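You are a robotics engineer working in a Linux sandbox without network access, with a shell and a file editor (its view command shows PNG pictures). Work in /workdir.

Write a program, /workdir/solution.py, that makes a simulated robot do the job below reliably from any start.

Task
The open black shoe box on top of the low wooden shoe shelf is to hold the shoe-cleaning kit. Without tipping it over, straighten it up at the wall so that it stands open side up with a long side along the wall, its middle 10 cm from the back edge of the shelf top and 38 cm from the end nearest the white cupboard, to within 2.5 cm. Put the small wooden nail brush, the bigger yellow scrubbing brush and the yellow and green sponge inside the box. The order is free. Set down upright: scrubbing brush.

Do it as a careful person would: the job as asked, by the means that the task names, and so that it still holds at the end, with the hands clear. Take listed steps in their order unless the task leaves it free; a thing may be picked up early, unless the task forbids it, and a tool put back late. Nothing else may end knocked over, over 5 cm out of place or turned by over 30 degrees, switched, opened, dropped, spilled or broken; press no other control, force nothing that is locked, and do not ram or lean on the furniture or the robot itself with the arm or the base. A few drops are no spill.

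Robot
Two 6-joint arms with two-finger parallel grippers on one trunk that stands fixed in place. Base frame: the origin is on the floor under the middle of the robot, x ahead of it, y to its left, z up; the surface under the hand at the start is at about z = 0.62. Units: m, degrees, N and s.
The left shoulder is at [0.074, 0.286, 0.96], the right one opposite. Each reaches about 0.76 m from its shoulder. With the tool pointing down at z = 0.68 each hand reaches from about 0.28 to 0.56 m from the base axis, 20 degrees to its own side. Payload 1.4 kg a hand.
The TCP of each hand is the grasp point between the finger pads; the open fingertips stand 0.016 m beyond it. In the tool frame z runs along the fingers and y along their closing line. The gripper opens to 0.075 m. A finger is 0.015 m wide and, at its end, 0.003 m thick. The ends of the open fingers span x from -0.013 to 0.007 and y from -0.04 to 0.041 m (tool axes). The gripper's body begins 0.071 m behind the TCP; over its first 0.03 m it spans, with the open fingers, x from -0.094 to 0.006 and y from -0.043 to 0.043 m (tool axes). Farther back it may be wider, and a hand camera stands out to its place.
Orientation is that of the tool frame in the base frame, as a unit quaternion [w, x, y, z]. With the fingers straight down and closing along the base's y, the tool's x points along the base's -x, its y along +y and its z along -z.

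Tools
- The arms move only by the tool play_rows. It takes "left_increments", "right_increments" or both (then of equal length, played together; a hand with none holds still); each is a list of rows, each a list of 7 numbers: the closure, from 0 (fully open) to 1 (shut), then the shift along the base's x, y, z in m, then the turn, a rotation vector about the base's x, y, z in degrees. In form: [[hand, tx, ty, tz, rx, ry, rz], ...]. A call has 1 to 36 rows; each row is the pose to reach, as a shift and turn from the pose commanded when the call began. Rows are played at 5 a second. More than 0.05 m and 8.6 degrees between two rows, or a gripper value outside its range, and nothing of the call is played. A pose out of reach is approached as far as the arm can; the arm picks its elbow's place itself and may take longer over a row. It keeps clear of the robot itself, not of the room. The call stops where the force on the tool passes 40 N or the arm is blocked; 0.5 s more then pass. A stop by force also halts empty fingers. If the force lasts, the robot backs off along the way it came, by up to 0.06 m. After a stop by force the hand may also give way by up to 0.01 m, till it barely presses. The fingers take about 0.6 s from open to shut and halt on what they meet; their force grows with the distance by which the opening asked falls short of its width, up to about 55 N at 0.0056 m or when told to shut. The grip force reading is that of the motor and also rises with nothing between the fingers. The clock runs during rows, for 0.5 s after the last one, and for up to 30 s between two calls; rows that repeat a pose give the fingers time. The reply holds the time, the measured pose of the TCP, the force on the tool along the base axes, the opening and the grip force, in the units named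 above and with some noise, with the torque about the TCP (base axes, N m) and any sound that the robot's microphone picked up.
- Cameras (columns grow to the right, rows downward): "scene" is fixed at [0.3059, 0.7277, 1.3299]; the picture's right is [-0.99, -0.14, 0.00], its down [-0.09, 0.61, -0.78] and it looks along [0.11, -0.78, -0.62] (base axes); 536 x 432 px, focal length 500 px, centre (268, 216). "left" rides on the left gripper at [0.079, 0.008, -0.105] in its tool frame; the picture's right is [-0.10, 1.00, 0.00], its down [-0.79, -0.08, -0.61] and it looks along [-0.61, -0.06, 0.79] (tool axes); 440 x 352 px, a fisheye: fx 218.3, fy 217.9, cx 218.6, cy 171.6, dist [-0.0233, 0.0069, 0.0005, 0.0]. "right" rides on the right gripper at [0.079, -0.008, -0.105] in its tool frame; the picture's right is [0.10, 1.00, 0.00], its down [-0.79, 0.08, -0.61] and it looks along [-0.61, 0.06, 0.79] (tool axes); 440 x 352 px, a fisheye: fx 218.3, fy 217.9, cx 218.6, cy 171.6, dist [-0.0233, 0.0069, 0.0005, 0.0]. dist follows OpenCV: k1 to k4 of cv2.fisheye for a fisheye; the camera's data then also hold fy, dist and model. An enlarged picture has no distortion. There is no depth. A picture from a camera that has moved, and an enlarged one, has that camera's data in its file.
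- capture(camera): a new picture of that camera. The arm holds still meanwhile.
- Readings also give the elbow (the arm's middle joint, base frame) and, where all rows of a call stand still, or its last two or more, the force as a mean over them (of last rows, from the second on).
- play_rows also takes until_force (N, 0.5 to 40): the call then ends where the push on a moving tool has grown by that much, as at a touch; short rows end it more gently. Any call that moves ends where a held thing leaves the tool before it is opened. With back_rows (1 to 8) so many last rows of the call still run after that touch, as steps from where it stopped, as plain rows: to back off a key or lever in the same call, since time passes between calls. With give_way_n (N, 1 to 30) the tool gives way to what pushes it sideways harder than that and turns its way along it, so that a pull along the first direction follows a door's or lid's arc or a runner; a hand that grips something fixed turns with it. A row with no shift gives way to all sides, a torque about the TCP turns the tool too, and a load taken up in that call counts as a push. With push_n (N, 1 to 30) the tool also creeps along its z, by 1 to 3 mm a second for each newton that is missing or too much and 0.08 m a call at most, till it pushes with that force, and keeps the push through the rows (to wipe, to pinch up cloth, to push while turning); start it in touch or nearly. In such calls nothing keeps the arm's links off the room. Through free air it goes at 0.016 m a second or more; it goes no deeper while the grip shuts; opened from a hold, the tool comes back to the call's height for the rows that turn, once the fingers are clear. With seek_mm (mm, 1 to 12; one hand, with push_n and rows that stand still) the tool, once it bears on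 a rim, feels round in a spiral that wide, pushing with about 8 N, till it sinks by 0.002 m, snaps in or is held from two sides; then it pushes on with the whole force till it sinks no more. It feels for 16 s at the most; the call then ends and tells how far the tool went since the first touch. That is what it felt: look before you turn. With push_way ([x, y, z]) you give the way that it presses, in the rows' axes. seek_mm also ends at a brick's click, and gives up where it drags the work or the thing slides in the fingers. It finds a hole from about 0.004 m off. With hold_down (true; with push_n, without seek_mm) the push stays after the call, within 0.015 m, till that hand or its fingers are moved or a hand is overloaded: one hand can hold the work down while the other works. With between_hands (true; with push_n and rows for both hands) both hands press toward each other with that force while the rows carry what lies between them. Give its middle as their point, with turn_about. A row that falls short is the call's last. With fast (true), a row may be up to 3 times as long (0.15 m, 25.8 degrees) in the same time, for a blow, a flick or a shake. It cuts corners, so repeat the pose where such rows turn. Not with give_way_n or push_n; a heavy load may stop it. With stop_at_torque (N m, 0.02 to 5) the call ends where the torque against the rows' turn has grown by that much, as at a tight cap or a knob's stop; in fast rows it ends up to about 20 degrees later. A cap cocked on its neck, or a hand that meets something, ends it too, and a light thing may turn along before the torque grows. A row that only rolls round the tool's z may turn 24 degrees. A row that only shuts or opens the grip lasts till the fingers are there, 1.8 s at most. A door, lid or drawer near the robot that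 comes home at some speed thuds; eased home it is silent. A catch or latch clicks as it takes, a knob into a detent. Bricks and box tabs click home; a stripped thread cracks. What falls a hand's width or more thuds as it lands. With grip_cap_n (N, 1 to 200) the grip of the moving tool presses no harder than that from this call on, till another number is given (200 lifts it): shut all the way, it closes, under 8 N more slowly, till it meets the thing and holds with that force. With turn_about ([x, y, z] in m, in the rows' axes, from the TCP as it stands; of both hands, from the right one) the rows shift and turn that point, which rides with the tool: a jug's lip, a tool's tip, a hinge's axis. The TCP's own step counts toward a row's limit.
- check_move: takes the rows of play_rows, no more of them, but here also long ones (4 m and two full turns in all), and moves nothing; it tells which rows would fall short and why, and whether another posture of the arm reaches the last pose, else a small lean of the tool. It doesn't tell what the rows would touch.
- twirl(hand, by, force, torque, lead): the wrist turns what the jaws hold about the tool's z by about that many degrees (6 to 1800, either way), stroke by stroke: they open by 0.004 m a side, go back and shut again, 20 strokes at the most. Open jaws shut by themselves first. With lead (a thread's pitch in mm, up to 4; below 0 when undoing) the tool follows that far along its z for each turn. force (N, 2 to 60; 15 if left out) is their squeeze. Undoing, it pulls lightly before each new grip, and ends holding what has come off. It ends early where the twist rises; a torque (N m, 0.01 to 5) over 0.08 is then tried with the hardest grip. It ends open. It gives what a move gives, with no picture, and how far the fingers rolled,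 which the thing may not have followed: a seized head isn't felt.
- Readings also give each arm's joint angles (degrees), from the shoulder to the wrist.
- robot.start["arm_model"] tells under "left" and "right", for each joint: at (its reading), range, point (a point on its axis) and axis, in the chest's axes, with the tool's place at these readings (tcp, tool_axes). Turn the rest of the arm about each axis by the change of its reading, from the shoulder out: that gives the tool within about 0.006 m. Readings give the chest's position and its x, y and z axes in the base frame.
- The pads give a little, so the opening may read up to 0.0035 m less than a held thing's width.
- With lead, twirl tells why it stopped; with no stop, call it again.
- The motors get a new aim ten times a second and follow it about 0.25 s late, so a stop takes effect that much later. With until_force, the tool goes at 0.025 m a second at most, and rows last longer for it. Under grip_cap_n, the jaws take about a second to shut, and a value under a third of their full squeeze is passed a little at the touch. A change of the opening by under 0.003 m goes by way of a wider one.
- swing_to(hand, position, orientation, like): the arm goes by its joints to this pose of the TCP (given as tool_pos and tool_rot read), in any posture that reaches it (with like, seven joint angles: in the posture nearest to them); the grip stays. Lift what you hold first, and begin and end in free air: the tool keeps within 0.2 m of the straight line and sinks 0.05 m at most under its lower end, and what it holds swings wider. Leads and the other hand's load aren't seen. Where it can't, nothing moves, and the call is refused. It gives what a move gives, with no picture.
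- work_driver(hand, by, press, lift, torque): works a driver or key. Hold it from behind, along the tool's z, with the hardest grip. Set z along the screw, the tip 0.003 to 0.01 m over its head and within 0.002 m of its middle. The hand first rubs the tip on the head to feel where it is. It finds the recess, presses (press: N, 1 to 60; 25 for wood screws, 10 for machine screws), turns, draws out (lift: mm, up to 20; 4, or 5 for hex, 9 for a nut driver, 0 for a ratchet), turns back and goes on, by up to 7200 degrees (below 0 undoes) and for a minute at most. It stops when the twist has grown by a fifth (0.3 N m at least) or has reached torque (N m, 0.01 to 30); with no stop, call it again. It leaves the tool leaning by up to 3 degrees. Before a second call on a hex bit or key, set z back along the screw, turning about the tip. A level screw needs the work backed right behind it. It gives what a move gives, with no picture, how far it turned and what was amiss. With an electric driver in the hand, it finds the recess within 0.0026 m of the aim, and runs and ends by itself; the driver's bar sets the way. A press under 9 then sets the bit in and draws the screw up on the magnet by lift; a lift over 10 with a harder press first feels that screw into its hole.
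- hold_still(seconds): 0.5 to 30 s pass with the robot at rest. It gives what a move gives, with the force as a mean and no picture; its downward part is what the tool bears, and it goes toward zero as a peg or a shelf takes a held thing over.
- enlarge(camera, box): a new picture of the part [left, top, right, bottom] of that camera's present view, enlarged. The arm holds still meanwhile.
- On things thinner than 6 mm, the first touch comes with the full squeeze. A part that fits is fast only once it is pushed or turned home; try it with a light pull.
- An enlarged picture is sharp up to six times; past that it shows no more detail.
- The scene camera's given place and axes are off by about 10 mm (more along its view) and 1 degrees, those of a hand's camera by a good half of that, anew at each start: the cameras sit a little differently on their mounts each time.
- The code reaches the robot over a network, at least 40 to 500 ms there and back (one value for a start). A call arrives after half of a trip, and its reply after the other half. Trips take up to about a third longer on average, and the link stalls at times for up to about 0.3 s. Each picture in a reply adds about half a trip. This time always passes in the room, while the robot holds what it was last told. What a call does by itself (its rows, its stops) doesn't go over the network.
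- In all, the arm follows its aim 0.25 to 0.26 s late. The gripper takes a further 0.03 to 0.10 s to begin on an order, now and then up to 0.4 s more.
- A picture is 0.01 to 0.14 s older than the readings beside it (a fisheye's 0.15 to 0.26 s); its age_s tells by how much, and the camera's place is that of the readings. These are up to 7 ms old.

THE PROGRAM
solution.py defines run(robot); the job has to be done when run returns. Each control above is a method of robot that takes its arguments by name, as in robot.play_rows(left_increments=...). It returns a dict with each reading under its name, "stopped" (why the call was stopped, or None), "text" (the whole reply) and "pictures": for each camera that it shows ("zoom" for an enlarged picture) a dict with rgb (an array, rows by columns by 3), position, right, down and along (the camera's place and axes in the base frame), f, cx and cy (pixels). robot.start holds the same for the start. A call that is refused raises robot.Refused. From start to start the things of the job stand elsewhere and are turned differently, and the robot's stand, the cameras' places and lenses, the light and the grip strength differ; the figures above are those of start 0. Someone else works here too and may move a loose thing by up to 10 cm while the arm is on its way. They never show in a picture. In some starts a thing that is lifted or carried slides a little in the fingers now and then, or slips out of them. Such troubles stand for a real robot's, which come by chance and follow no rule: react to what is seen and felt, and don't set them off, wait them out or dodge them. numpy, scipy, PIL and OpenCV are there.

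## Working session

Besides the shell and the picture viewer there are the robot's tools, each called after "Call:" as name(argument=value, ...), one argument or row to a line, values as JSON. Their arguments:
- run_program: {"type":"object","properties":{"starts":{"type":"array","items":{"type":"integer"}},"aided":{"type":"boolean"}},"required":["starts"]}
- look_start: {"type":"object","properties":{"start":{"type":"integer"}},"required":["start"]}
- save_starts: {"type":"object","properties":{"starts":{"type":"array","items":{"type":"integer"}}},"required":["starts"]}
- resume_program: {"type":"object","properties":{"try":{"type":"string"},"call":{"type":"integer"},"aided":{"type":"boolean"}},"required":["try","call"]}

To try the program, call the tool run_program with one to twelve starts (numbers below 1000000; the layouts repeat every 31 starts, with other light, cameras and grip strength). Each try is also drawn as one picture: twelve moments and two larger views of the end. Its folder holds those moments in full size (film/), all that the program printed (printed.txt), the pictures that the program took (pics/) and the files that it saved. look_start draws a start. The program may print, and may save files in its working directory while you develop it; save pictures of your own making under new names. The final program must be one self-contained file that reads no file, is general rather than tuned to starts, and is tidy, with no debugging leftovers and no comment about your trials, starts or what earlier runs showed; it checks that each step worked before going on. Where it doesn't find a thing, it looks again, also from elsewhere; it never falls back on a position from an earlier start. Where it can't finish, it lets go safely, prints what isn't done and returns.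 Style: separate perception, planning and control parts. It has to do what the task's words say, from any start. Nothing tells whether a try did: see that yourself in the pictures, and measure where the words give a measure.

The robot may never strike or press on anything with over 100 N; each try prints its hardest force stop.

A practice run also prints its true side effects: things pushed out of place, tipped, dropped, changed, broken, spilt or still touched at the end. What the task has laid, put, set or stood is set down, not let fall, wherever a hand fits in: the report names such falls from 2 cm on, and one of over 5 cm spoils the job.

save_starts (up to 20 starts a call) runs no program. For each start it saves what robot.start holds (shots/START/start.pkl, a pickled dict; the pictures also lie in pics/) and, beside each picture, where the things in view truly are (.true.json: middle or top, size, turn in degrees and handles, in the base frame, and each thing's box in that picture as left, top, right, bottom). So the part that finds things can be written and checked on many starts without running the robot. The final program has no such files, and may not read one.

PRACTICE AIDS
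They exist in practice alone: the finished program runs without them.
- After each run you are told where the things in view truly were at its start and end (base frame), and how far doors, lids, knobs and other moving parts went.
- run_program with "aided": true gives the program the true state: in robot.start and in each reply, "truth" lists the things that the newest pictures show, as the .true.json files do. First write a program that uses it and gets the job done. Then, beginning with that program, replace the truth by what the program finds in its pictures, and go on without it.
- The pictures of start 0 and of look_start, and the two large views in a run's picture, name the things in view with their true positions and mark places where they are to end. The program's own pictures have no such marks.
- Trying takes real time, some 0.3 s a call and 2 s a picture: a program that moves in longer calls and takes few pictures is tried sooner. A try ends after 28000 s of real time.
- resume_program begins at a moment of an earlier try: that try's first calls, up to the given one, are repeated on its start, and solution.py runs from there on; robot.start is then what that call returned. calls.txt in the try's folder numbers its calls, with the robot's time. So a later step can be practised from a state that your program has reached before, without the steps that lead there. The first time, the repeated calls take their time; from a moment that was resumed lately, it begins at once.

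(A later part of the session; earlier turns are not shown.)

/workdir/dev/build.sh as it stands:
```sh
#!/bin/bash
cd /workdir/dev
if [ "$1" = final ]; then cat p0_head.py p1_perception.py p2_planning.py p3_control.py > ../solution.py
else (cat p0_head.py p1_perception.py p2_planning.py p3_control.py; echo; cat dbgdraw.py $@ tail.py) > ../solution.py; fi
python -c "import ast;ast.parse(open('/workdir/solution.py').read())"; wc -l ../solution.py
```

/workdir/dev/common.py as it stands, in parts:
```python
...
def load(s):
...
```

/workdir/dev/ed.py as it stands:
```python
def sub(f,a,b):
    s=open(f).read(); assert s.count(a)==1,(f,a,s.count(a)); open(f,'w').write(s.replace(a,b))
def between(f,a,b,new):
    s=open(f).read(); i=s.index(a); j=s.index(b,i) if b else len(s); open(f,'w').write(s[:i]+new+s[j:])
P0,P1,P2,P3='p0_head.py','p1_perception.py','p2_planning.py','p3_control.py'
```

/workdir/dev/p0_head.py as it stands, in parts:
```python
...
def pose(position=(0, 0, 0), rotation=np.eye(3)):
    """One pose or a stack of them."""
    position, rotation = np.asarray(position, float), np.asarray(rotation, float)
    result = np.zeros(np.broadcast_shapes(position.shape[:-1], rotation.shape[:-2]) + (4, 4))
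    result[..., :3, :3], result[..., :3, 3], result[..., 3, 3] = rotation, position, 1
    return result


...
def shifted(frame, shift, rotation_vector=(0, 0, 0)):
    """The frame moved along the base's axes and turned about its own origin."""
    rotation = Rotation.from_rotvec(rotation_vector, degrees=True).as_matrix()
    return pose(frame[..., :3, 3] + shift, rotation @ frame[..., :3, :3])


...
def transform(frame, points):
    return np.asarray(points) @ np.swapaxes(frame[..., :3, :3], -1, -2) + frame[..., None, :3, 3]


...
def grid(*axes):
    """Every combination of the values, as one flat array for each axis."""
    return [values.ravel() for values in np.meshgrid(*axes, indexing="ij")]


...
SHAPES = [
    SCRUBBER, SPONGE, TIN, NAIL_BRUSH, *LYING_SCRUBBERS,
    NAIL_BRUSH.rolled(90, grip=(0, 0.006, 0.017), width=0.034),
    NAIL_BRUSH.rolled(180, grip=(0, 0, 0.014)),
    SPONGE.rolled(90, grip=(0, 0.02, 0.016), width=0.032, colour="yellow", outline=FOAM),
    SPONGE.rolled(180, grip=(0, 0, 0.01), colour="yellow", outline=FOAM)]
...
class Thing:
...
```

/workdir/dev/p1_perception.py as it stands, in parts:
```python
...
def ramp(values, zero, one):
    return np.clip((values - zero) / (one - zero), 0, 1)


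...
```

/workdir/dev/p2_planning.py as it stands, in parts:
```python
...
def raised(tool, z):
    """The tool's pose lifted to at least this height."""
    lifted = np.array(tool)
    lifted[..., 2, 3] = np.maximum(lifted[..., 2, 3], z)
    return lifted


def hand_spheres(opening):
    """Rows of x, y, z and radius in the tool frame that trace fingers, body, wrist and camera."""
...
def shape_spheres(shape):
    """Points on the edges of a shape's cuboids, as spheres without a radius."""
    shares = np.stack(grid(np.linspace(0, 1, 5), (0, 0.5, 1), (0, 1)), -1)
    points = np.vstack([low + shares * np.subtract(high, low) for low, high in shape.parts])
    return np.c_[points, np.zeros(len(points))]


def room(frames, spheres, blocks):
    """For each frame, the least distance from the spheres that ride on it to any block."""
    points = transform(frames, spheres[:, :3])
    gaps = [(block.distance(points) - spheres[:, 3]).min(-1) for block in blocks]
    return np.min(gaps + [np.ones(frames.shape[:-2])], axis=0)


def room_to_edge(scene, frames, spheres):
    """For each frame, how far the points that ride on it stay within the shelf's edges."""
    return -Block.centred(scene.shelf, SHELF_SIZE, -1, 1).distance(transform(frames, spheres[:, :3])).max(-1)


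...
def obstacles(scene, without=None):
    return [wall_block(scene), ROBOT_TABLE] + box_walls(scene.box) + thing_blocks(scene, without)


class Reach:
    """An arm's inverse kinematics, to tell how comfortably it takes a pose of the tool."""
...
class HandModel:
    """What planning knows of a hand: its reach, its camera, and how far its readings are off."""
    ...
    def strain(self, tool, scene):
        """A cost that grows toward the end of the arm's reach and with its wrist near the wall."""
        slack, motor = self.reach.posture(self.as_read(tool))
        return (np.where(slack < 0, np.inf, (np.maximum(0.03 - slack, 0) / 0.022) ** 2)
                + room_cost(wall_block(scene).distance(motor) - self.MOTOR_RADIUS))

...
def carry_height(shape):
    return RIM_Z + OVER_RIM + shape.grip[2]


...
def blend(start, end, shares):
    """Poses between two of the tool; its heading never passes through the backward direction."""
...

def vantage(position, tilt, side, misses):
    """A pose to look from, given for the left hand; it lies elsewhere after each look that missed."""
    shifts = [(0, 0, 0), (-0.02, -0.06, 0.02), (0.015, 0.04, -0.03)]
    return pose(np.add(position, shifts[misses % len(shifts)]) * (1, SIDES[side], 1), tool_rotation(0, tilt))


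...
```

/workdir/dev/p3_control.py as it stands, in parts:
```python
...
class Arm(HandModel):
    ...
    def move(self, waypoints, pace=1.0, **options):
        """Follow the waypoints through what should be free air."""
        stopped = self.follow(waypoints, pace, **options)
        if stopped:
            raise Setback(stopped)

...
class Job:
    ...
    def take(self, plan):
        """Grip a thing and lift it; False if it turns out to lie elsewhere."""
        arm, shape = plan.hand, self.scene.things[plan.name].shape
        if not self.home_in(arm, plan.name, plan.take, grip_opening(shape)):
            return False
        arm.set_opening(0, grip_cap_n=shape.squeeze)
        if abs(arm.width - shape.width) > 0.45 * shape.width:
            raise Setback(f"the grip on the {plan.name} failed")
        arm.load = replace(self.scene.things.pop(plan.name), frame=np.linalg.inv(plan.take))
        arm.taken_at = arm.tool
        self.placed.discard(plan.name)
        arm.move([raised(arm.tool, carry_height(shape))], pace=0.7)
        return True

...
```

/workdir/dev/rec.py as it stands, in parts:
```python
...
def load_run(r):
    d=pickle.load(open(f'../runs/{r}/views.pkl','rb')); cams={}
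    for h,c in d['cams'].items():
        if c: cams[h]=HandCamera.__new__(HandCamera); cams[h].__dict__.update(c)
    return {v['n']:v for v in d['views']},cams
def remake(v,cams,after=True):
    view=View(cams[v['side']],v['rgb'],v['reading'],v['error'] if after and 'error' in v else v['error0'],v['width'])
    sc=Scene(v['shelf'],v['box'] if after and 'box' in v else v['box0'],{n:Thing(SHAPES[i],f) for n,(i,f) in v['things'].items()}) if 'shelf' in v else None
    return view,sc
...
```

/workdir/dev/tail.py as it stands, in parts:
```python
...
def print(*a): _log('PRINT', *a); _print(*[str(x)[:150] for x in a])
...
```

```bash
cd /workdir/dev; ./build.sh
```

```text
1817 ../solution.py
```

Call:
run_program(
  starts=[62,63,64,65,66,67,68,69,70,71],
  aided=true,
)

```text
start 62: the program ran to its end; ended at 220 s after 136 calls; force stops 0; side effects: none; picture: runs/016_start62/film.png
truly, at the start (base frame, m): shoe box middle [0.413, -0.026, 0.678], turned 105.0 degrees; shoe shelf top top [0.475, -0.05, 0.62], turned -90.0 degrees; nail brush middle [0.36, -0.266, 0.637], turned -22.0 degrees; shoe box top [0.413, -0.026, 0.624], turned 105.0 degrees; scrubbing brush middle [0.448, 0.248, 0.662], turned 144.0 degrees; sponge middle [0.415, -0.375, 0.636]
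truly, at the end (base frame, m): shoe box middle [0.529, -0.06, 0.678], turned 90.0 degrees; shoe shelf top top [0.475, -0.05, 0.62], turned -90.0 degrees; nail brush middle [0.5, -0.037, 0.641], turned 91.0 degrees; shoe box top [0.529, -0.06, 0.624], turned 90.0 degrees; scrubbing brush middle [0.57, -0.003, 0.666], turned 90.0 degrees; sponge middle [0.522, -0.147, 0.64]; neutral polish lid middle [0.538, -0.37, 0.639], turned 0.0 degrees; neutral shoe polish tin middle [0.538, -0.37, 0.63], turned 0.0 degrees
truly, parts that move: pedal bin lid turns from 0 (shut) to 94 (open) degrees: -0 at the start, -0 to -0 on the way, -0 at the end
Done.

start 63: the program ran to its end; ended at 220 s after 137 calls; force stops 0; side effects: none; picture: runs/016_start63/film.png
truly, at the start (base frame, m): shoe box middle [0.462, 0.088, 0.678], turned 105.0 degrees; shoe shelf top top [0.475, 0.0, 0.62], turned -90.0 degrees; nail brush middle [0.379, -0.161, 0.637], turned 177.0 degrees; shoe box top [0.462, 0.088, 0.624], turned 105.0 degrees; scrubbing brush middle [0.417, 0.31, 0.662], turned 0.0 degrees; sponge middle [0.412, -0.28, 0.636]; neutral polish lid middle [0.55, -0.32, 0.639], turned 0.0 degrees; neutral shoe polish tin middle [0.55, -0.32, 0.63], turned 0.0 degrees
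truly, at the end (base frame, m): shoe box middle [0.535, -0.004, 0.678], turned 91.0 degrees; shoe shelf top top [0.475, 0.0, 0.62], turned -90.0 degrees; nail brush middle [0.511, 0.02, 0.641], turned -90.0 degrees; shoe box top [0.535, -0.004, 0.624], turned 91.0 degrees; scrubbing brush middle [0.57, 0.055, 0.666], turned -90.0 degrees; sponge middle [0.548, -0.092, 0.64]; neutral polish lid middle [0.55, -0.32, 0.639], turned 0.0 degrees; neutral shoe polish tin middle [0.55, -0.32, 0.63], turned 0.0 degrees
truly, parts that move: pedal bin lid turns from 0 (shut) to 94 (open) degrees: -0 at the start, -0 to -0 on the way, -0 at the end
Done.

start 64: the program ran to its end; ended at 277 s after 173 calls; force stops 0; side effects: scrubber tipped; scrubber on the floor; scrubber was dropped, not set down; picture: runs/016_start64/film.png
truly, at the start (base frame, m): shoe box middle [0.36, -0.023, 0.678], turned 105.0 degrees; shoe shelf top top [0.425, -0.05, 0.62], turned -90.0 degrees; nail brush middle [0.365, -0.24, 0.637], turned 0.0 degrees; shoe box top [0.36, -0.023, 0.624], turned 105.0 degrees; scrubbing brush middle [0.516, 0.282, 0.662], turned 10.0 degrees; sponge middle [0.395, -0.336, 0.636]; neutral polish lid middle [0.545, -0.37, 0.639], turned 0.0 degrees; neutral shoe polish tin middle [0.545, -0.37, 0.63], turned 0.0 degrees
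truly, at the end (base frame, m): shoe box middle [0.481, -0.054, 0.678], turned 91.0 degrees; shoe shelf top top [0.425, -0.05, 0.62], turned -90.0 degrees; nail brush middle [0.444, -0.031, 0.641], turned 91.0 degrees; shoe box top [0.481, -0.054, 0.624], turned 91.0 degrees; scrubbing brush middle [0.475, 0.511, 0.026], turned -140.0 degrees; sponge middle [0.453, -0.139, 0.64]; neutral polish lid middle [0.545, -0.37, 0.639], turned 0.0 degrees; neutral shoe polish tin middle [0.545, -0.37, 0.63], turned 0.0 degrees
truly, parts that move: pedal bin lid turns from 0 (shut) to 94 (open) degrees: -0 at the start, -0 to -0 on the way, -0 at the end
Setback: stopped in row 10 (left hand): the held thing left the tool; the commanded pose is now the measured one.
Not done: the scrubbing brush is not set down in the box.

start 65: the program ran to its end; ended at 246 s after 135 calls; force stops 0; side effects: none; picture: runs/016_start65/film.png
truly, at the start (base frame, m): shoe box middle [0.457, -0.001, 0.678], turned 105.0 degrees; shoe shelf top top [0.475, -0.05, 0.62], turned -90.0 degrees; nail brush middle [0.457, -0.244, 0.637], turned -10.0 degrees; shoe box top [0.457, -0.001, 0.624], turned 105.0 degrees; scrubbing brush middle [0.479, 0.286, 0.662], turned -163.0 degrees; sponge middle [0.387, -0.353, 0.636]; shoe dryer door middle [0.432, 0.751, 0.985], turned to 0.0 degrees (shut 0.0, open 110.0); shoe dryer knob middle [0.493, 0.736, 0.829], turned to 0.0 degrees (shut 0.0, open 90.0)
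truly, at the end (base frame, m): shoe box middle [0.531, -0.059, 0.678], turned 90.0 degrees; nail brush middle [0.502, -0.026, 0.641], turned 90.0 degrees; shoe box top [0.531, -0.059, 0.624], turned 90.0 degrees; scrubbing brush middle [0.564, -0.008, 0.666], turned 90.0 degrees; sponge middle [0.533, -0.147, 0.64]; neutral polish lid middle [0.57, -0.347, 0.639], turned 0.0 degrees; neutral shoe polish tin middle [0.57, -0.347, 0.63], turned 0.0 degrees
truly, parts that move: shoe dryer door turns from 0 (shut) to 110 (open) degrees: 0 at the start, 0 to 0 on the way, 0 at the end; shoe dryer knob turns from 0 (shut) to 90 (open) degrees: 0 at the start, 0 to 0 on the way, 0 at the end; pedal bin lid turns from 0 (shut) to 94 (open) degrees: -0 at the start, -0 to -0 on the way, -0 at the end
Done.

start 66: the program ran to its end; ended at 280 s after 170 calls; force stops 0; side effects: none; picture: runs/016_start66/film.png
truly, at the start (base frame, m): shoe box middle [0.425, -0.044, 0.678], turned 105.0 degrees; shoe shelf top top [0.475, -0.1, 0.62], turned -90.0 degrees; nail brush middle [0.379, -0.269, 0.637], turned -9.0 degrees; shoe box top [0.425, -0.044, 0.624], turned 105.0 degrees; scrubbing brush middle [0.517, 0.233, 0.662], turned -19.0 degrees; sponge middle [0.434, -0.394, 0.636]; neutral polish lid middle [0.57, -0.392, 0.639], turned 0.0 degrees; neutral shoe polish tin middle [0.57, -0.392, 0.63], turned 0.0 degrees
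truly, at the end (base frame, m): shoe box middle [0.531, -0.108, 0.678], turned 90.0 degrees; shoe shelf top top [0.475, -0.1, 0.62], turned -90.0 degrees; nail brush middle [0.504, -0.073, 0.641], turned 90.0 degrees; shoe box top [0.531, -0.108, 0.624], turned 90.0 degrees; scrubbing brush middle [0.568, -0.048, 0.666], turned -90.0 degrees; sponge middle [0.531, -0.205, 0.64]; neutral polish lid middle [0.57, -0.392, 0.639], turned 0.0 degrees; neutral shoe polish tin middle [0.57, -0.392, 0.63], turned 0.0 degrees
truly, parts that move: shoe dryer door turns from 0 (shut) to 110 (open) degrees: 0 at the start, 0 to 0 on the way, 0 at the end; shoe dryer knob turns from 0 (shut) to 90 (open) degrees: 0 at the start, 0 to 0 on the way, 0 at the end; pedal bin lid turns from 0 (shut) to 94 (open) degrees: -0 at the start, -0 to -0 on the way, -0 at the end
Setback: stopped in row 9 (right hand): the held thing left the tool; the commanded pose is now the measured one.
Done.

start 67: the program ran to its end; ended at 260 s after 139 calls; force stops 0; side effects: none; picture: runs/016_start67/film.png
truly, at the start (base frame, m): shoe box middle [0.389, -0.022, 0.678], turned 105.0 degrees; shoe shelf top top [0.425, -0.1, 0.62], turned -90.0 degrees; nail brush middle [0.403, -0.265, 0.637], turned 74.0 degrees; shoe box top [0.389, -0.022, 0.624], turned 105.0 degrees; scrubbing brush middle [0.395, 0.236, 0.662], turned 0.0 degrees; sponge middle [0.31, -0.334, 0.636]; neutral polish lid middle [0.52, -0.377, 0.639], turned 0.0 degrees; neutral shoe polish tin middle [0.52, -0.377, 0.63], turned 0.0 degrees
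truly, at the end (base frame, m): shoe box middle [0.481, -0.104, 0.678], turned 90.0 degrees; nail brush middle [0.454, -0.088, 0.641], turned -90.0 degrees; shoe box top [0.481, -0.104, 0.624], turned 90.0 degrees; scrubbing brush middle [0.513, -0.044, 0.666], turned -90.0 degrees; sponge middle [0.476, -0.194, 0.64]; neutral polish lid middle [0.52, -0.377, 0.639], turned 0.0 degrees; neutral shoe polish tin middle [0.52, -0.377, 0.63], turned 0.0 degrees
truly, parts that move: shoe dryer door turns from 0 (shut) to 110 (open) degrees: 0 at the start, 0 to 0 on the way, 0 at the end; shoe dryer knob turns from 0 (shut) to 90 (open) degrees: 0 at the start, 0 to 0 on the way, 0 at the end; pedal bin lid turns from 0 (shut) to 94 (open) degrees: -0 at the start, -0 to -0 on the way, -0 at the end
Done.

start 68: the program ran to its end; ended at 248 s after 152 calls; force stops 0; side effects: none; picture: runs/016_start68/film.png
truly, at the start (base frame, m): shoe box middle [0.514, 0.067, 0.678], turned 105.0 degrees; shoe shelf top top [0.525, 0.0, 0.62], turned -90.0 degrees; nail brush middle [0.499, -0.175, 0.637], turned 158.0 degrees; shoe box top [0.514, 0.067, 0.624], turned 105.0 degrees; scrubbing brush middle [0.499, 0.325, 0.662], turned 155.0 degrees; sponge middle [0.531, -0.329, 0.636]; neutral polish lid middle [0.638, -0.32, 0.639], turned 0.0 degrees; neutral shoe polish tin middle [0.638, -0.32, 0.63], turned 0.0 degrees
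truly, at the end (base frame, m): shoe box middle [0.589, -0.009, 0.678], turned 90.0 degrees; nail brush middle [0.566, 0.021, 0.641], turned -90.0 degrees; shoe box top [0.589, -0.009, 0.624], turned 90.0 degrees; scrubbing brush middle [0.622, 0.042, 0.666], turned 90.0 degrees; sponge middle [0.562, -0.08, 0.64]; neutral polish lid middle [0.638, -0.32, 0.639], turned 0.0 degrees; neutral shoe polish tin middle [0.638, -0.32, 0.63], turned 0.0 degrees
truly, parts that move: pedal bin lid turns from 0 (shut) to 94 (open) degrees: -0 at the start, -0 to -0 on the way, -0 at the end
Done.

start 69: the program ran to its end; ended at 289 s after 136 calls; force stops 0; side effects: none; picture: runs/016_start69/film.png
truly, at the start (base frame, m): shoe box middle [0.431, 0.063, 0.678], turned 105.0 degrees; shoe shelf top top [0.475, -0.05, 0.62], turned -90.0 degrees; nail brush middle [0.374, -0.194, 0.637], turned 174.0 degrees; shoe box top [0.431, 0.063, 0.624], turned 105.0 degrees; scrubbing brush middle [0.437, 0.297, 0.662], turned 0.0 degrees; sponge middle [0.388, -0.379, 0.636]; neutral polish lid middle [0.57, -0.333, 0.639], turned 0.0 degrees; neutral shoe polish tin middle [0.57, -0.333, 0.63], turned 0.0 degrees
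truly, at the end (base frame, m): shoe box middle [0.535, -0.049, 0.678], turned 91.0 degrees; shoe shelf top top [0.475, -0.05, 0.62], turned -90.0 degrees; nail brush middle [0.509, -0.021, 0.641], turned -89.0 degrees; shoe box top [0.535, -0.049, 0.624], turned 91.0 degrees; scrubbing brush middle [0.578, 0.008, 0.666], turned -90.0 degrees; sponge middle [0.534, -0.141, 0.64]; neutral polish lid middle [0.57, -0.333, 0.639], turned 0.0 degrees; neutral shoe polish tin middle [0.57, -0.333, 0.63], turned 0.0 degrees
truly, parts that move: pedal bin lid turns from 0 (shut) to 94 (open) degrees: -0 at the start, -0 to -0 on the way, -0 at the end
Done.

start 70: the program ran to its end; ended at 233 s after 144 calls; force stops 0; side effects: none; picture: runs/016_start70/film.png
truly, at the start (base frame, m): shoe box middle [0.458, -0.025, 0.678], turned 105.0 degrees; shoe shelf top top [0.475, -0.05, 0.62], turned -90.0 degrees; nail brush middle [0.523, -0.239, 0.637], turned 10.0 degrees; shoe box top [0.458, -0.025, 0.624], turned 105.0 degrees; scrubbing brush middle [0.444, 0.264, 0.662], turned -178.0 degrees; sponge middle [0.446, -0.328, 0.636]; neutral polish lid middle [0.591, -0.37, 0.639], turned 0.0 degrees; neutral shoe polish tin middle [0.591, -0.37, 0.63], turned 0.0 degrees
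truly, at the end (base frame, m): shoe box middle [0.531, -0.057, 0.678], turned 90.0 degrees; nail brush middle [0.496, -0.012, 0.641], turned 89.0 degrees; shoe box top [0.531, -0.057, 0.624], turned 90.0 degrees; scrubbing brush middle [0.56, -0.006, 0.666], turned 89.0 degrees; sponge middle [0.518, -0.147, 0.64]; neutral polish lid middle [0.591, -0.37, 0.639], turned 0.0 degrees; neutral shoe polish tin middle [0.591, -0.37, 0.63], turned 0.0 degrees
truly, parts that move: pedal bin lid turns from 0 (shut) to 94 (open) degrees: -0 at the start, -0 to -0 on the way, -0 at the end
Done.

start 71: the program ran to its end; ended at 211 s after 135 calls; force stops 0; side effects: none; picture: runs/016_start71/film.png
truly, at the start (base frame, m): shoe box middle [0.481, 0.054, 0.678], turned 105.0 degrees; shoe shelf top top [0.525, 0.0, 0.62], turned -90.0 degrees; nail brush middle [0.552, -0.194, 0.637], turned -58.0 degrees; shoe box top [0.481, 0.054, 0.624], turned 105.0 degrees; scrubbing brush middle [0.551, 0.297, 0.662], turned -17.0 degrees; sponge middle [0.42, -0.321, 0.636]; neutral polish lid middle [0.597, -0.32, 0.639], turned 0.0 degrees; neutral shoe polish tin middle [0.597, -0.32, 0.63], turned 0.0 degrees
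truly, at the end (base frame, m): shoe box middle [0.583, -0.007, 0.678], turned 90.0 degrees; nail brush middle [0.558, 0.029, 0.641], turned -89.0 degrees; shoe box top [0.583, -0.007, 0.624], turned 90.0 degrees; scrubbing brush middle [0.615, 0.052, 0.666], turned -90.0 degrees; sponge middle [0.596, -0.095, 0.64]; neutral polish lid middle [0.597, -0.32, 0.639], turned 0.0 degrees; neutral shoe polish tin middle [0.597, -0.32, 0.63], turned 0.0 degrees
truly, parts that move: pedal bin lid turns from 0 (shut) to 94 (open) degrees: -0 at the start, -0 to -0 on the way, -0 at the end
Done.
```

```bash
cd /workdir/runs; grep -n -B14 -A6 "left the tool" 016_start64/log.txt | cut -c1-230 | head -40; echo; grep -n -B4 -A6 "left the tool" 016_start66/log.txt | cut -c1-230 | head -20
```

```text
69-#77 121s pack>release r n3 g0.00  p(317 -5 795) 110/-6/9 F(-1 -0 -2) w74.9/0  
70-#78 125s survey>withdraw>travel r n19 g0.00  p(311 -345 962) 5/8/2 F(0 0 -2) w74.9/0  
71-  #80 look e(-1 -1 1|-2.5 -0.4 -1.8) e(-2 2 -1|0.2 1.3 -4.4) agree 0.90 0.71 box (-0 0 0d) | pol2 1.00 (545 -370 10d) | scr0 1.00 (1 -1 -0d)
72-#81 129s pack>take>withdraw>travel r n4 g0.00  p(314 -363 964) 4/10/-0 F(3 0 2) w74.9/0  
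73-#82 132s pack>take>travel l n11 g0.00  p(477 273 746) 11/33/3 F(-0 1 3) w74.9/0  
74-  #83 look e(-2 -1 0|-1.1 -0.2 -2.4) agree 0.00 0.00 box (-0 0 0d) | scr0 1.00 (1 -0 0d)
75-#84 134s pack>take l n6 g0.33  p(515 282 754) 13/33/2 F(-4 0 2) w50.0/0  
76-#85 136s pack>take l n4 g0.33  p(512 281 741) 12/31/1 F(-4 -0 2) w50.0/0  
77-#86 137s pack>take l n4 g0.33  p(516 282 730) 13/32/1 F(-4 1 2) w50.0/0  
78-  #87 look e(-1 -0 0|-1.1 -0.4 -2.3) agree 0.00 0.00 box (-0 0 0d) | scr0 1.00 (1 -0 -0d)
79-#88 139s pack>take l n4 g0.33  p(519 281 719) 12/32/1 F(-0 0 2) w50.0/0  
80-#89 141s pack>take l n5 g0.33  p(514 281 701) 12/32/1 F(-2 1 2) w50.0/0  
81-#90 142s pack>take l n4 g0.33  p(511 281 691) 12/31/1 F(-4 1 2) w50.0/0  
82-#91 144s pack>take l n3 g1.00 grip_=50 p(513 281 691) 12/32/1 F(-1 0 2) w25.6/55  
83:#92 146s pack>take l n10 g1.00  p(512 282 832) 12/31/1 F(0 -0 1) w0.0/42 stopped in row 10 (left hand): the held thing left the tool; the commanded pose is now the measured one heard: thud, thud
84:PRINT Setback: stopped in row 10 (left hand): the held thing left the tool; the commanded pose is now the measured one.
85-#93 148s let_go l n3 g0.60  p(512 282 832) 12/31/1 F(2 -1 1) w29.9/0  
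86-#94 149s let_go l n4 g0.60  p(512 282 831) 12/31/1 F(2 0 1) w29.9/0  
87-#95 150s let_go l n3 g0.00  p(511 282 831) 12/31/1 F(-2 -1 -0) w74.5/0  
88-#96 153s survey>withdraw>travel l n10 g0.00  p(313 261 955) 3/7/1 F(0 -0 -2) w74.5/0  
89-  #98 look e(-2 0 1|-2.4 -0.5 -1.6) e(-2 2 -1|0.5 1.2 -4.5) agree 0.92 0.79 box (-0 0 -0d) | pol2 1.00 (545 -373 91d) | scr MISSING | scr MISSING
90-#99 158s survey>search>travel l n11 g0.00  p(373 33 831) 1/-10/2 F(-5 4 1) w74.5/0  

46-#53 87s pack>take r n4 g0.20  p(376 -270 658) -9/28/7 F(-1 1 2) w60.1/0  
47-#54 88s pack>take r n4 g0.20  p(379 -269 646) -9/29/7 F(-1 -1 2) w60.1/0  
48-#55 90s pack>take r n4 g0.20  p(380 -269 636) -9/29/7 F(-1 -0 3) w60.1/0  
49-#56 92s pack>take r n3 g1.00 grip_=40 p(380 -269 636) -9/29/7 F(-0 -0 3) w36.4/36  
50:#57 94s pack>take r n10 g1.00  p(381 -268 758) -9/29/8 F(-2 -1 2) w0.0/41 stopped in row 9 (right hand): the held thing left the tool; the commanded pose is now the measured one 
51:PRINT Setback: stopped in row 9 (right hand): the held thing left the tool; the commanded pose is now the measured one.
52-#58 95s let_go r n3 g0.60  p(381 -269 758) -9/29/8 F(-0 -0 1) w30.0/0  
53-#59 97s let_go r n5 g0.60  p(376 -269 780) -9/28/7 F(-0 -0 -3) w30.0/0  
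54-#60 99s let_go r n3 g0.00  p(377 -269 781) -9/28/7 F(0 -1 -2) w75.0/0  
55-#61 101s survey>withdraw>travel r n10 g0.00  p(364 -406 953) -1/5/-1 F(-3 3 -1) w75.0/0  
56-  #63 look e(-4 5 -3|2.8 5.5 -0.5) e(-0 -7 3|0.3 -4.1 0.3) agree 0.96 0.88 box (-1 1 -0d) | nai3 1.00 (-0 2 0d) | pol2 1.00 (572 -396 8d) | scr0 1.00 (-0 -0 1d)
57-#64 108s slide_box>travel l n14 g0.00  p(339 -77 803) -74/15/5 F(-3 5 1) w75.0/0  
```

View /workdir/runs/016_start64/film.png

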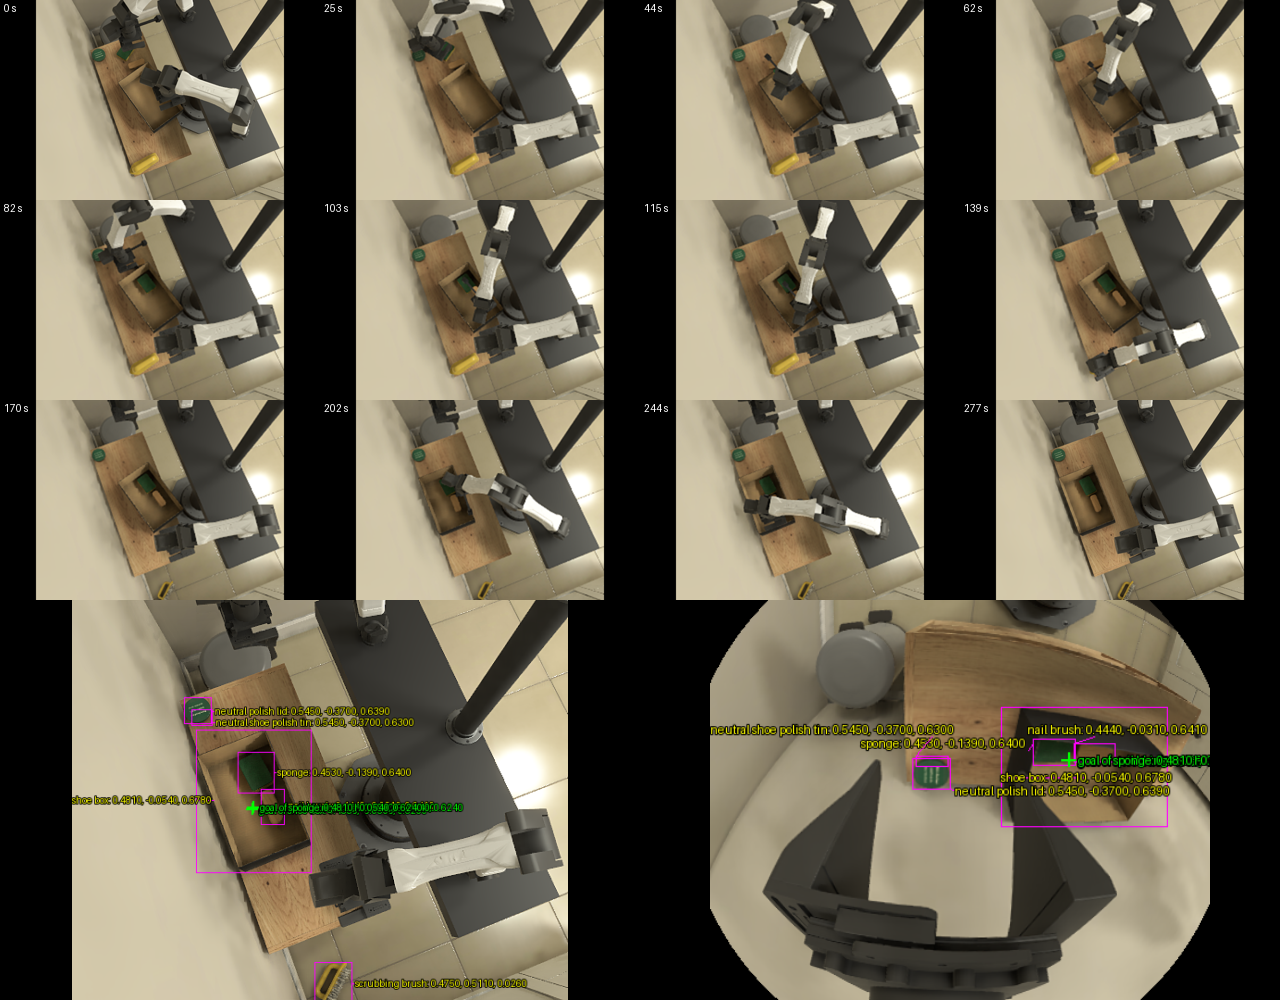

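```bash
cd /workdir/runs; ls | wc -l; grep -l "left the tool" */log.txt; for f in $(grep -l "left the tool" */log.txt); do echo == $f; grep -B1 "^#.*left the tool" $f | cut -c1-135 | sed 's/stopped in//'; done 2>/dev/null | head -60; cat ../dev/rec.py
```

```text
70
006_start0/log.txt
009_start11/log.txt
009_start14/log.txt
016_start64/log.txt
016_start66/log.txt
== 006_start0/log.txt
  #81 look e(1 -0 1|1.9 0.3 -1.7) agree 0.56 0.37 box (0 0 -0d)
#82 140s put l n10 g1.00  p(500 219 812) -33/8/-2 F(-3 0 1) w0.0/39  row 9 (left hand): the held thing left the tool; the com
== 009_start11/log.txt
  #59 look e(1 0 2|0.5 2.6 3.0) agree 0.65 0.00 box (0 0 -0d)
#60 101s pack>put r n10 g1.00  p(406 -341 748) -5/10/-0 F(-2 1 2) w0.0/29  row 8 (right hand): the held thing left the tool; 
== 009_start14/log.txt
  #102 look e(1 -2 -1|-0.4 1.7 1.5) agree 0.81 0.66 box (-0 0 -0d)
#103 191s pack>put l n10 g1.00  p(480 284 808) -1/17/0 F(0 1 3) w0.0/0  row 8 (left hand): the held thing left the tool; the 
--
  #120 look e(1 -3 -1|-0.4 1.8 1.4) agree 0.85 0.71 box (-0 1 -0d)
#121 222s pack>put l n10 g1.00  p(471 286 837) -1/16/0 F(4 -1 -0) w0.0/29  row 10 (left hand): the held thing left the tool; 
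== 016_start64/log.txt
#91 144s pack>take l n3 g1.00 grip_=50 p(513 281 691) 12/32/1 F(-1 0 2) w25.6/55  
#92 146s pack>take l n10 g1.00  p(512 282 832) 12/31/1 F(0 -0 1) w0.0/42  row 10 (left hand): the held thing left the tool; t
== 016_start66/log.txt
#56 92s pack>take r n3 g1.00 grip_=40 p(380 -269 636) -9/29/7 F(-0 -0 3) w36.4/36  
#57 94s pack>take r n10 g1.00  p(381 -268 758) -9/29/8 F(-2 -1 2) w0.0/41  row 9 (right hand): the held thing left the tool; 
import sys,pickle,time,glob,os
os.chdir('/workdir/dev')
exec(''.join(open(f).read() for f in('p0_head.py','p1_perception.py','p2_planning.py','p3_control.py','dbgdraw.py')))
np.set_printoptions(precision=2,suppress=True,linewidth=200)
def load_run(r):
    d=pickle.load(open(f'../runs/{r}/views.pkl','rb')); cams={}
    for h,c in d['cams'].items():
        if c: cams[h]=HandCamera.__new__(HandCamera); cams[h].__dict__.update(c)
    return {v['n']:v for v in d['views']},cams
def remake(v,cams,after=True):
    view=View(cams[v['side']],v['rgb'],v['reading'],v['error'] if after and 'error' in v else v['error0'],v['width'])
    sc=Scene(v['shelf'],v['box'] if after and 'box' in v else v['box0'],{n:Thing(SHAPES[i],f) for n,(i,f) in v['things'].items()}) if 'shelf' in v else None
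    return view,sc
def sheet(ims,cols=3,name='m'):
    ims=ims+[ims[0]*0]*(-len(ims)%cols)
    cv2.imwrite(f'/workdir/view/{name}.png',np.vstack([np.hstack(ims[i:i+cols]) for i in range(0,len(ims),cols)])[...,::-1])
if __name__=='__main__':
    ims=[]; S=float(os.environ.get('S',1))
    for a in sys.argv[1:]:
        if '_' in a: V,cams=load_run(a); run_=a; continue
        v=V[int(a)]; view,sc=remake(v,cams)
        th=[Thing(SHAPES[i],f) for i,f in v['found']]
        ld=v.get('load1') or v['load']
        if ld: th.append(Thing(SHAPES[ld[0]],shifted(view.reading,view.error[:3],view.error[3:])@ld[1]))
        im=draw_view(view,sc,th,v['rgb'],S) if sc and not os.environ.get('RAW') else cv2.resize(v['rgb'][:250],None,fx=S,fy=S,interpolation=cv2.INTER_CUBIC)
        im=np.ascontiguousarray(im); cv2.putText(im,f"{run_[9:]}#{a}",(2,12),0,0.4,(255,255,0)); ims.append(im)
    sheet(ims,min(3,len(ims)))
```

```bash
cd /workdir/dev; cp p*_*.py old/ 2>/dev/null; python - <<'E'
from ed import *
sub(P2, '''def vantage(position''', '''def plan_lift(hand, scene, start, load):
    """Waypoints that lift a held thing, slanting away from the shelf's edges as far as there is room."""
    clear = shifted(start, (0, 0, 0.015))
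    x, y = grid(np.arange(-0.08, 0.081, 0.02), np.arange(-0.1, 0.101, 0.02))
    ends = raised(shifted(clear, np.c_[x, y, np.zeros(len(x))]), carry_height(load.shape))
    ways = np.array([blend(clear, end, np.linspace(0, 1, 9)) for end in ends])
    spheres, blocks = shape_spheres(load.shape), obstacles(scene)
    gaps = np.minimum(room(ways, hand_spheres(load.shape.width), blocks), room(ways @ load.frame, spheres, blocks))
    cost = (10 * ramp(room_to_edge(scene, ends @ load.frame, spheres), 0.09, 0) + 15 * np.hypot(x, y)
            + hand.strain(ways, scene).max(1))
    cost[gaps.min(1) < np.minimum(0.04, gaps[:, 0] - 0.002)] = np.inf
    return [clear, ends[np.argmin(np.minimum(cost, 1000 + np.hypot(x, y)))]]


def vantage(position''')
sub(P3, '''        arm.move([raised(arm.tool, carry_height(shape))], pace=0.7)
        return True''', '''        arm.move(plan_lift(arm, self.scene, arm.tool, arm.load), pace=0.7)
        return True''')
E
cat > t_lift.py <<'E'
from rec import *
for r in sys.argv[1:]:
  for d in sorted(glob.glob(f'../runs/{r}_*')):
    n=os.path.basename(d); D=pickle.load(open(d+'/views.pkl','rb')); V,cams=load_run(n); out=[]
    vs=[v for v in D['views'] if 'take' in v['where'] and v['found']]
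    last={}
    for v in vs: last[v['found'][0][0]]=v
    for i,v in last.items():
        view,sc=remake(v,cams); st=D['start']; h=HandModel(v['side'],Reach(st['arm_model'][v['side']],np.array(st['chest position']))); h.error=v['error']
        sh=SHAPES[i]; f=v['found'][0][1]; sc.things.pop(sh.name,None)
        tool=pose(transform(f,[sh.grip])[0],view.tool()[:3,:3]); load=Thing(sh,np.linalg.inv(tool)@f)
        t=time.time(); w=plan_lift(h,sc,tool,load); t=time.time()-t
        out.append('%s edge %3.0f>%3.0f d(%4.0f %4.0f)'%(sh.name[:3],1000*room_to_edge(sc,f,shape_spheres(sh)),1000*room_to_edge(sc,w[1]@load.frame,shape_spheres(sh)),*(1000*(w[1]-tool)[:2,3])))
    print(n[9:],' | '.join(out),'%.2fs'%t)
E
python t_lift.py 016
```

```text
62 spo edge  -7> 33 d(  20   40) | nai edge  -6> 74 d(  80    0) | scr edge  17> 47 d(  60  -40) 0.29s
63 spo edge  38> 58 d(  20   20) | nai edge  11> 91 d(  80    0) | scr edge  20> 20 d(   0    0) 0.28s
64 spo edge  34> 34 d(   0    0) | nai edge  52> 92 d(  40    0) | scr edge -15> 65 d( -80  -80) 0.20s
65 spo edge  14> 94 d(  80   80) | nai edge  91> 91 d(   0    0) | scr edge -10> 50 d( -20  -60) 0.20s
66 spo edge  37> 85 d(  20   60) | nai edge  15> 95 d(  80    0) | scr edge  -8> 12 d(   0  -20) 0.20s
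67 spo edge  11> 31 d(  20  -20) | nai edge 108>108 d(   0    0) | scr edge   6>  6 d(   0    0) 0.21s
68 spo edge -12> 88 d(   0  100) | nai edge  80>100 d(  20    0) | scr edge  -4> -4 d(   0    0) 0.22s
69 spo edge   6> 61 d(  40   60) | nai edge   9> 89 d(  80    0) | scr edge  -4> -4 d(   0    0) 0.21s
70 spo edge  51> 71 d( -20   20) | nai edge  63>103 d( -40    0) | scr edge  29> 69 d(  40  -40) 0.20s
71 spo edge  -3> 77 d(  80   80) | nai edge  88> 88 d(   0    0) | scr edge  29> 29 d(   0    0) 0.20s
```

```bash
cd /workdir/dev; python - <<'E'
from ed import *
sub(P2,'np.minimum(0.04, gaps[:, 0] - 0.002)','np.minimum(0.025, gaps[:, 0] - 0.002)')
E
python t_lift.py 016; ./build.sh
```

```text
62 spo edge  -7> 53 d(  40   60) | nai edge  -6> 74 d(  80    0) | scr edge  17> 67 d(  40  -60) 0.21s
63 spo edge  38> 98 d(  60   60) | nai edge  11> 91 d(  80    0) | scr edge  20> 20 d(   0    0) 0.18s
64 spo edge  34> 34 d(   0    0) | nai edge  52> 92 d(  40    0) | scr edge -15> 65 d( -80  -80) 0.17s
65 spo edge  14> 94 d(  80   80) | nai edge  91> 91 d(   0    0) | scr edge -10> 70 d(   0  -80) 0.17s
66 spo edge  37> 85 d(  20   60) | nai edge  15> 95 d(  80    0) | scr edge  -8> 12 d(   0  -20) 0.17s
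67 spo edge  11> 71 d(  60    0) | nai edge 108>108 d(   0    0) | scr edge   6> 26 d(   0  -20) 0.19s
68 spo edge -12> 88 d(   0  100) | nai edge  80>100 d(  20    0) | scr edge  -4> 36 d(  60  -40) 0.17s
69 spo edge   6> 81 d(  60   80) | nai edge   9> 89 d(  80    0) | scr edge  -4> -4 d(   0    0) 0.18s
70 spo edge  51> 71 d( -20   20) | nai edge  63>103 d( -40    0) | scr edge  29> 69 d(  40  -40) 0.17s
71 spo edge  -3> 77 d(  80   80) | nai edge  88> 88 d(   0    0) | scr edge  29> 29 d(   0    0) 0.17s
1831 ../solution.py
```

Call:
run_program(
  starts=[64,14,0],
  aided=true,
)

```text
start 64: the program ran to its end; ended at 208 s after 136 calls; force stops 0; side effects: none; picture: runs/017_start64/film.png
truly, at the start (base frame, m): shoe box middle [0.36, -0.023, 0.678], turned 105.0 degrees; shoe shelf top top [0.425, -0.05, 0.62], turned -90.0 degrees; nail brush middle [0.365, -0.24, 0.637], turned 0.0 degrees; shoe box top [0.36, -0.023, 0.624], turned 105.0 degrees; scrubbing brush middle [0.516, 0.282, 0.662], turned 10.0 degrees; sponge middle [0.395, -0.336, 0.636]; neutral polish lid middle [0.545, -0.37, 0.639], turned 0.0 degrees; neutral shoe polish tin middle [0.545, -0.37, 0.63], turned 0.0 degrees
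truly, at the end (base frame, m): shoe box middle [0.483, -0.051, 0.678], turned 90.0 degrees; shoe shelf top top [0.425, -0.05, 0.62], turned -90.0 degrees; nail brush middle [0.446, -0.031, 0.641], turned 91.0 degrees; shoe box top [0.483, -0.051, 0.624], turned 90.0 degrees; scrubbing brush middle [0.515, 0.012, 0.666], turned -90.0 degrees; sponge middle [0.454, -0.14, 0.64]; neutral polish lid middle [0.545, -0.37, 0.639], turned 0.0 degrees; neutral shoe polish tin middle [0.545, -0.37, 0.63], turned 0.0 degrees
truly, parts that move: pedal bin lid turns from 0 (shut) to 94 (open) degrees: -0 at the start, -0 to -0 on the way, -0 at the end
Done.

start 14: the program ran to its end; ended at 294 s after 152 calls; force stops 0; side effects: none; picture: runs/017_start14/film.png
truly, at the start (base frame, m): shoe box middle [0.543, 0.05, 0.678], turned 105.0 degrees; nail brush middle [0.452, -0.203, 0.637], turned -115.0 degrees; shoe box top [0.543, 0.05, 0.624], turned 105.0 degrees; scrubbing brush middle [0.487, 0.286, 0.662], turned 0.0 degrees; sponge middle [0.462, -0.329, 0.636]
truly, at the end (base frame, m): shoe box middle [0.581, -0.051, 0.678], turned 90.0 degrees; shoe shelf top top [0.525, -0.05, 0.62], turned -90.0 degrees; nail brush middle [0.557, -0.021, 0.641], turned -90.0 degrees; shoe box top [0.581, -0.051, 0.624], turned 90.0 degrees; scrubbing brush middle [0.625, -0.004, 0.666], turned -89.0 degrees; sponge middle [0.574, -0.141, 0.64]; neutral polish lid middle [0.62, -0.344, 0.639], turned 0.0 degrees; neutral shoe polish tin middle [0.62, -0.344, 0.63], turned 0.0 degrees
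truly, parts that move: pedal bin lid turns from 0 (shut) to 94 (open) degrees: -0 at the start, -0 to -0 on the way, -0 at the end
Done.

start 0: the program ran to its end; ended at 230 s after 136 calls; force stops 0; side effects: none; picture: runs/017_start0/film.png
truly, at the start (base frame, m): shoe box middle [0.413, -0.026, 0.678], turned 105.0 degrees; shoe shelf top top [0.475, -0.05, 0.62], turned -90.0 degrees; nail brush middle [0.36, -0.266, 0.637], turned -22.0 degrees; shoe box top [0.413, -0.026, 0.624], turned 105.0 degrees; scrubbing brush middle [0.448, 0.248, 0.662], turned 144.0 degrees; sponge middle [0.415, -0.375, 0.636]
truly, at the end (base frame, m): shoe box middle [0.529, -0.059, 0.678], turned 90.0 degrees; shoe shelf top top [0.475, -0.05, 0.62], turned -90.0 degrees; nail brush middle [0.502, -0.036, 0.641], turned 90.0 degrees; shoe box top [0.529, -0.059, 0.624], turned 90.0 degrees; scrubbing brush middle [0.562, -0.004, 0.666], turned 89.0 degrees; sponge middle [0.522, -0.148, 0.64]; neutral polish lid middle [0.538, -0.37, 0.639], turned 0.0 degrees; neutral shoe polish tin middle [0.538, -0.37, 0.63], turned 0.0 degrees
truly, parts that move: pedal bin lid turns from 0 (shut) to 94 (open) degrees: -0 at the start, -0 to -0 on the way, -0 at the end
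Done.
```

```bash
cd /workdir/runs; for s in 35 37 39 43; do echo == $s; awk '/DROP nail/{f=1} f' 015_start$s/log.txt | grep -E "nai|PRINT" | sed -E 's/look e\(.*box \([^)]*\)//; s/\| (pol|scr|spo)[^|]*//g' | cut -c1-100 | head -12; done; python - <<'E'
import pickle
for s in (35,37,39,43):
    d=pickle.load(open(f'015_start{s}/views.pkl','rb')); last=None
    for v in d['views']:
        t=v['truth'].get('nail brush')
        k=t and (t['middle'],t.get('size'),t.get('turn'))
        if k!=last and 'survey' in v['where']: print(s,v['n'],{a:b for a,b in t.items() if a not in('name','box')}); last=k
E
```

```text
== 35
PRINT DROP nail brush lift -31
PRINT Setback: dropped.
  #92  | nai6 0.78 (-154 132 -43d) 
  #94  | nai MISSING
PRINT Setback: the nail brush is out of view.
  #99  | nai6 0.80 (-89 568 44d) 
  #101  | nai MISSING
PRINT Setback: the nail brush is out of view.
  #106  | nai6 0.82 (-53 568 44d) 
  #108  | nai MISSING
PRINT Setback: the nail brush is out of view.
  #113  | nai6 0.78 (-93 551 46d) 
== 37
PRINT DROP nail brush lift -25
PRINT Setback: dropped.
  #95  | nai MISSING | nai MISSING
  #97  | nai MISSING
  #99  | nai MISSING
  #101  | nai MISSING
  #103  | nai MISSING
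  #106  | nai7 0.70 (-45 70 -8d)
PRINT DROP scrubbing brush approach 0
PRINT Setback: dropped.
  #187  | nai MISSING
  #190  | nai MISSING
== 39
PRINT DROP nail brush lift 25
PRINT Setback: dropped.
  #87  | nai6 1.00 (1 1 1d) 
PRINT DROP scrubbing brush lift 38
PRINT Setback: dropped.
  #107  | nai6 1.00 (-13 8 2d) 
  #127  | nai6 0.71 (-13 6 -3d)
  #131  | nai MISSING
PRINT Setback: the nail brush is out of view.
  #136  | nai6 1.00 (-14 8 1d) 
  #156  | nai MISSING
PRINT Setback: the nail brush is out of view.
== 43
PRINT DROP nail brush lift 37
PRINT Setback: dropped.
  #106  | nai6 0.69 (-2 -2 0d) 
  #108  | nai MISSING
PRINT Setback: the nail brush is out of view.
  #113  | nai6 0.69 (-43 143 -27d) 
PRINT DROP scrubbing brush approach 0
PRINT Setback: dropped.
PRINT Setback: the scrubbing brush is out of view.
PRINT Setback: the scrubbing brush is out of view.
  #198  | nai MISSING 
  #201  | nai7 0.64 (52 105 10d) Traceback (most recent call last):
  File "<stdin>", line 6, in <module>
KeyError: 'middle'
```

```bash
cd /workdir/dev; S=1.2 python rec.py 015_start35 92 94 015_start37 95 106 015_start39 87 131 015_start43 106 108 113
```

```text
(no output)
```

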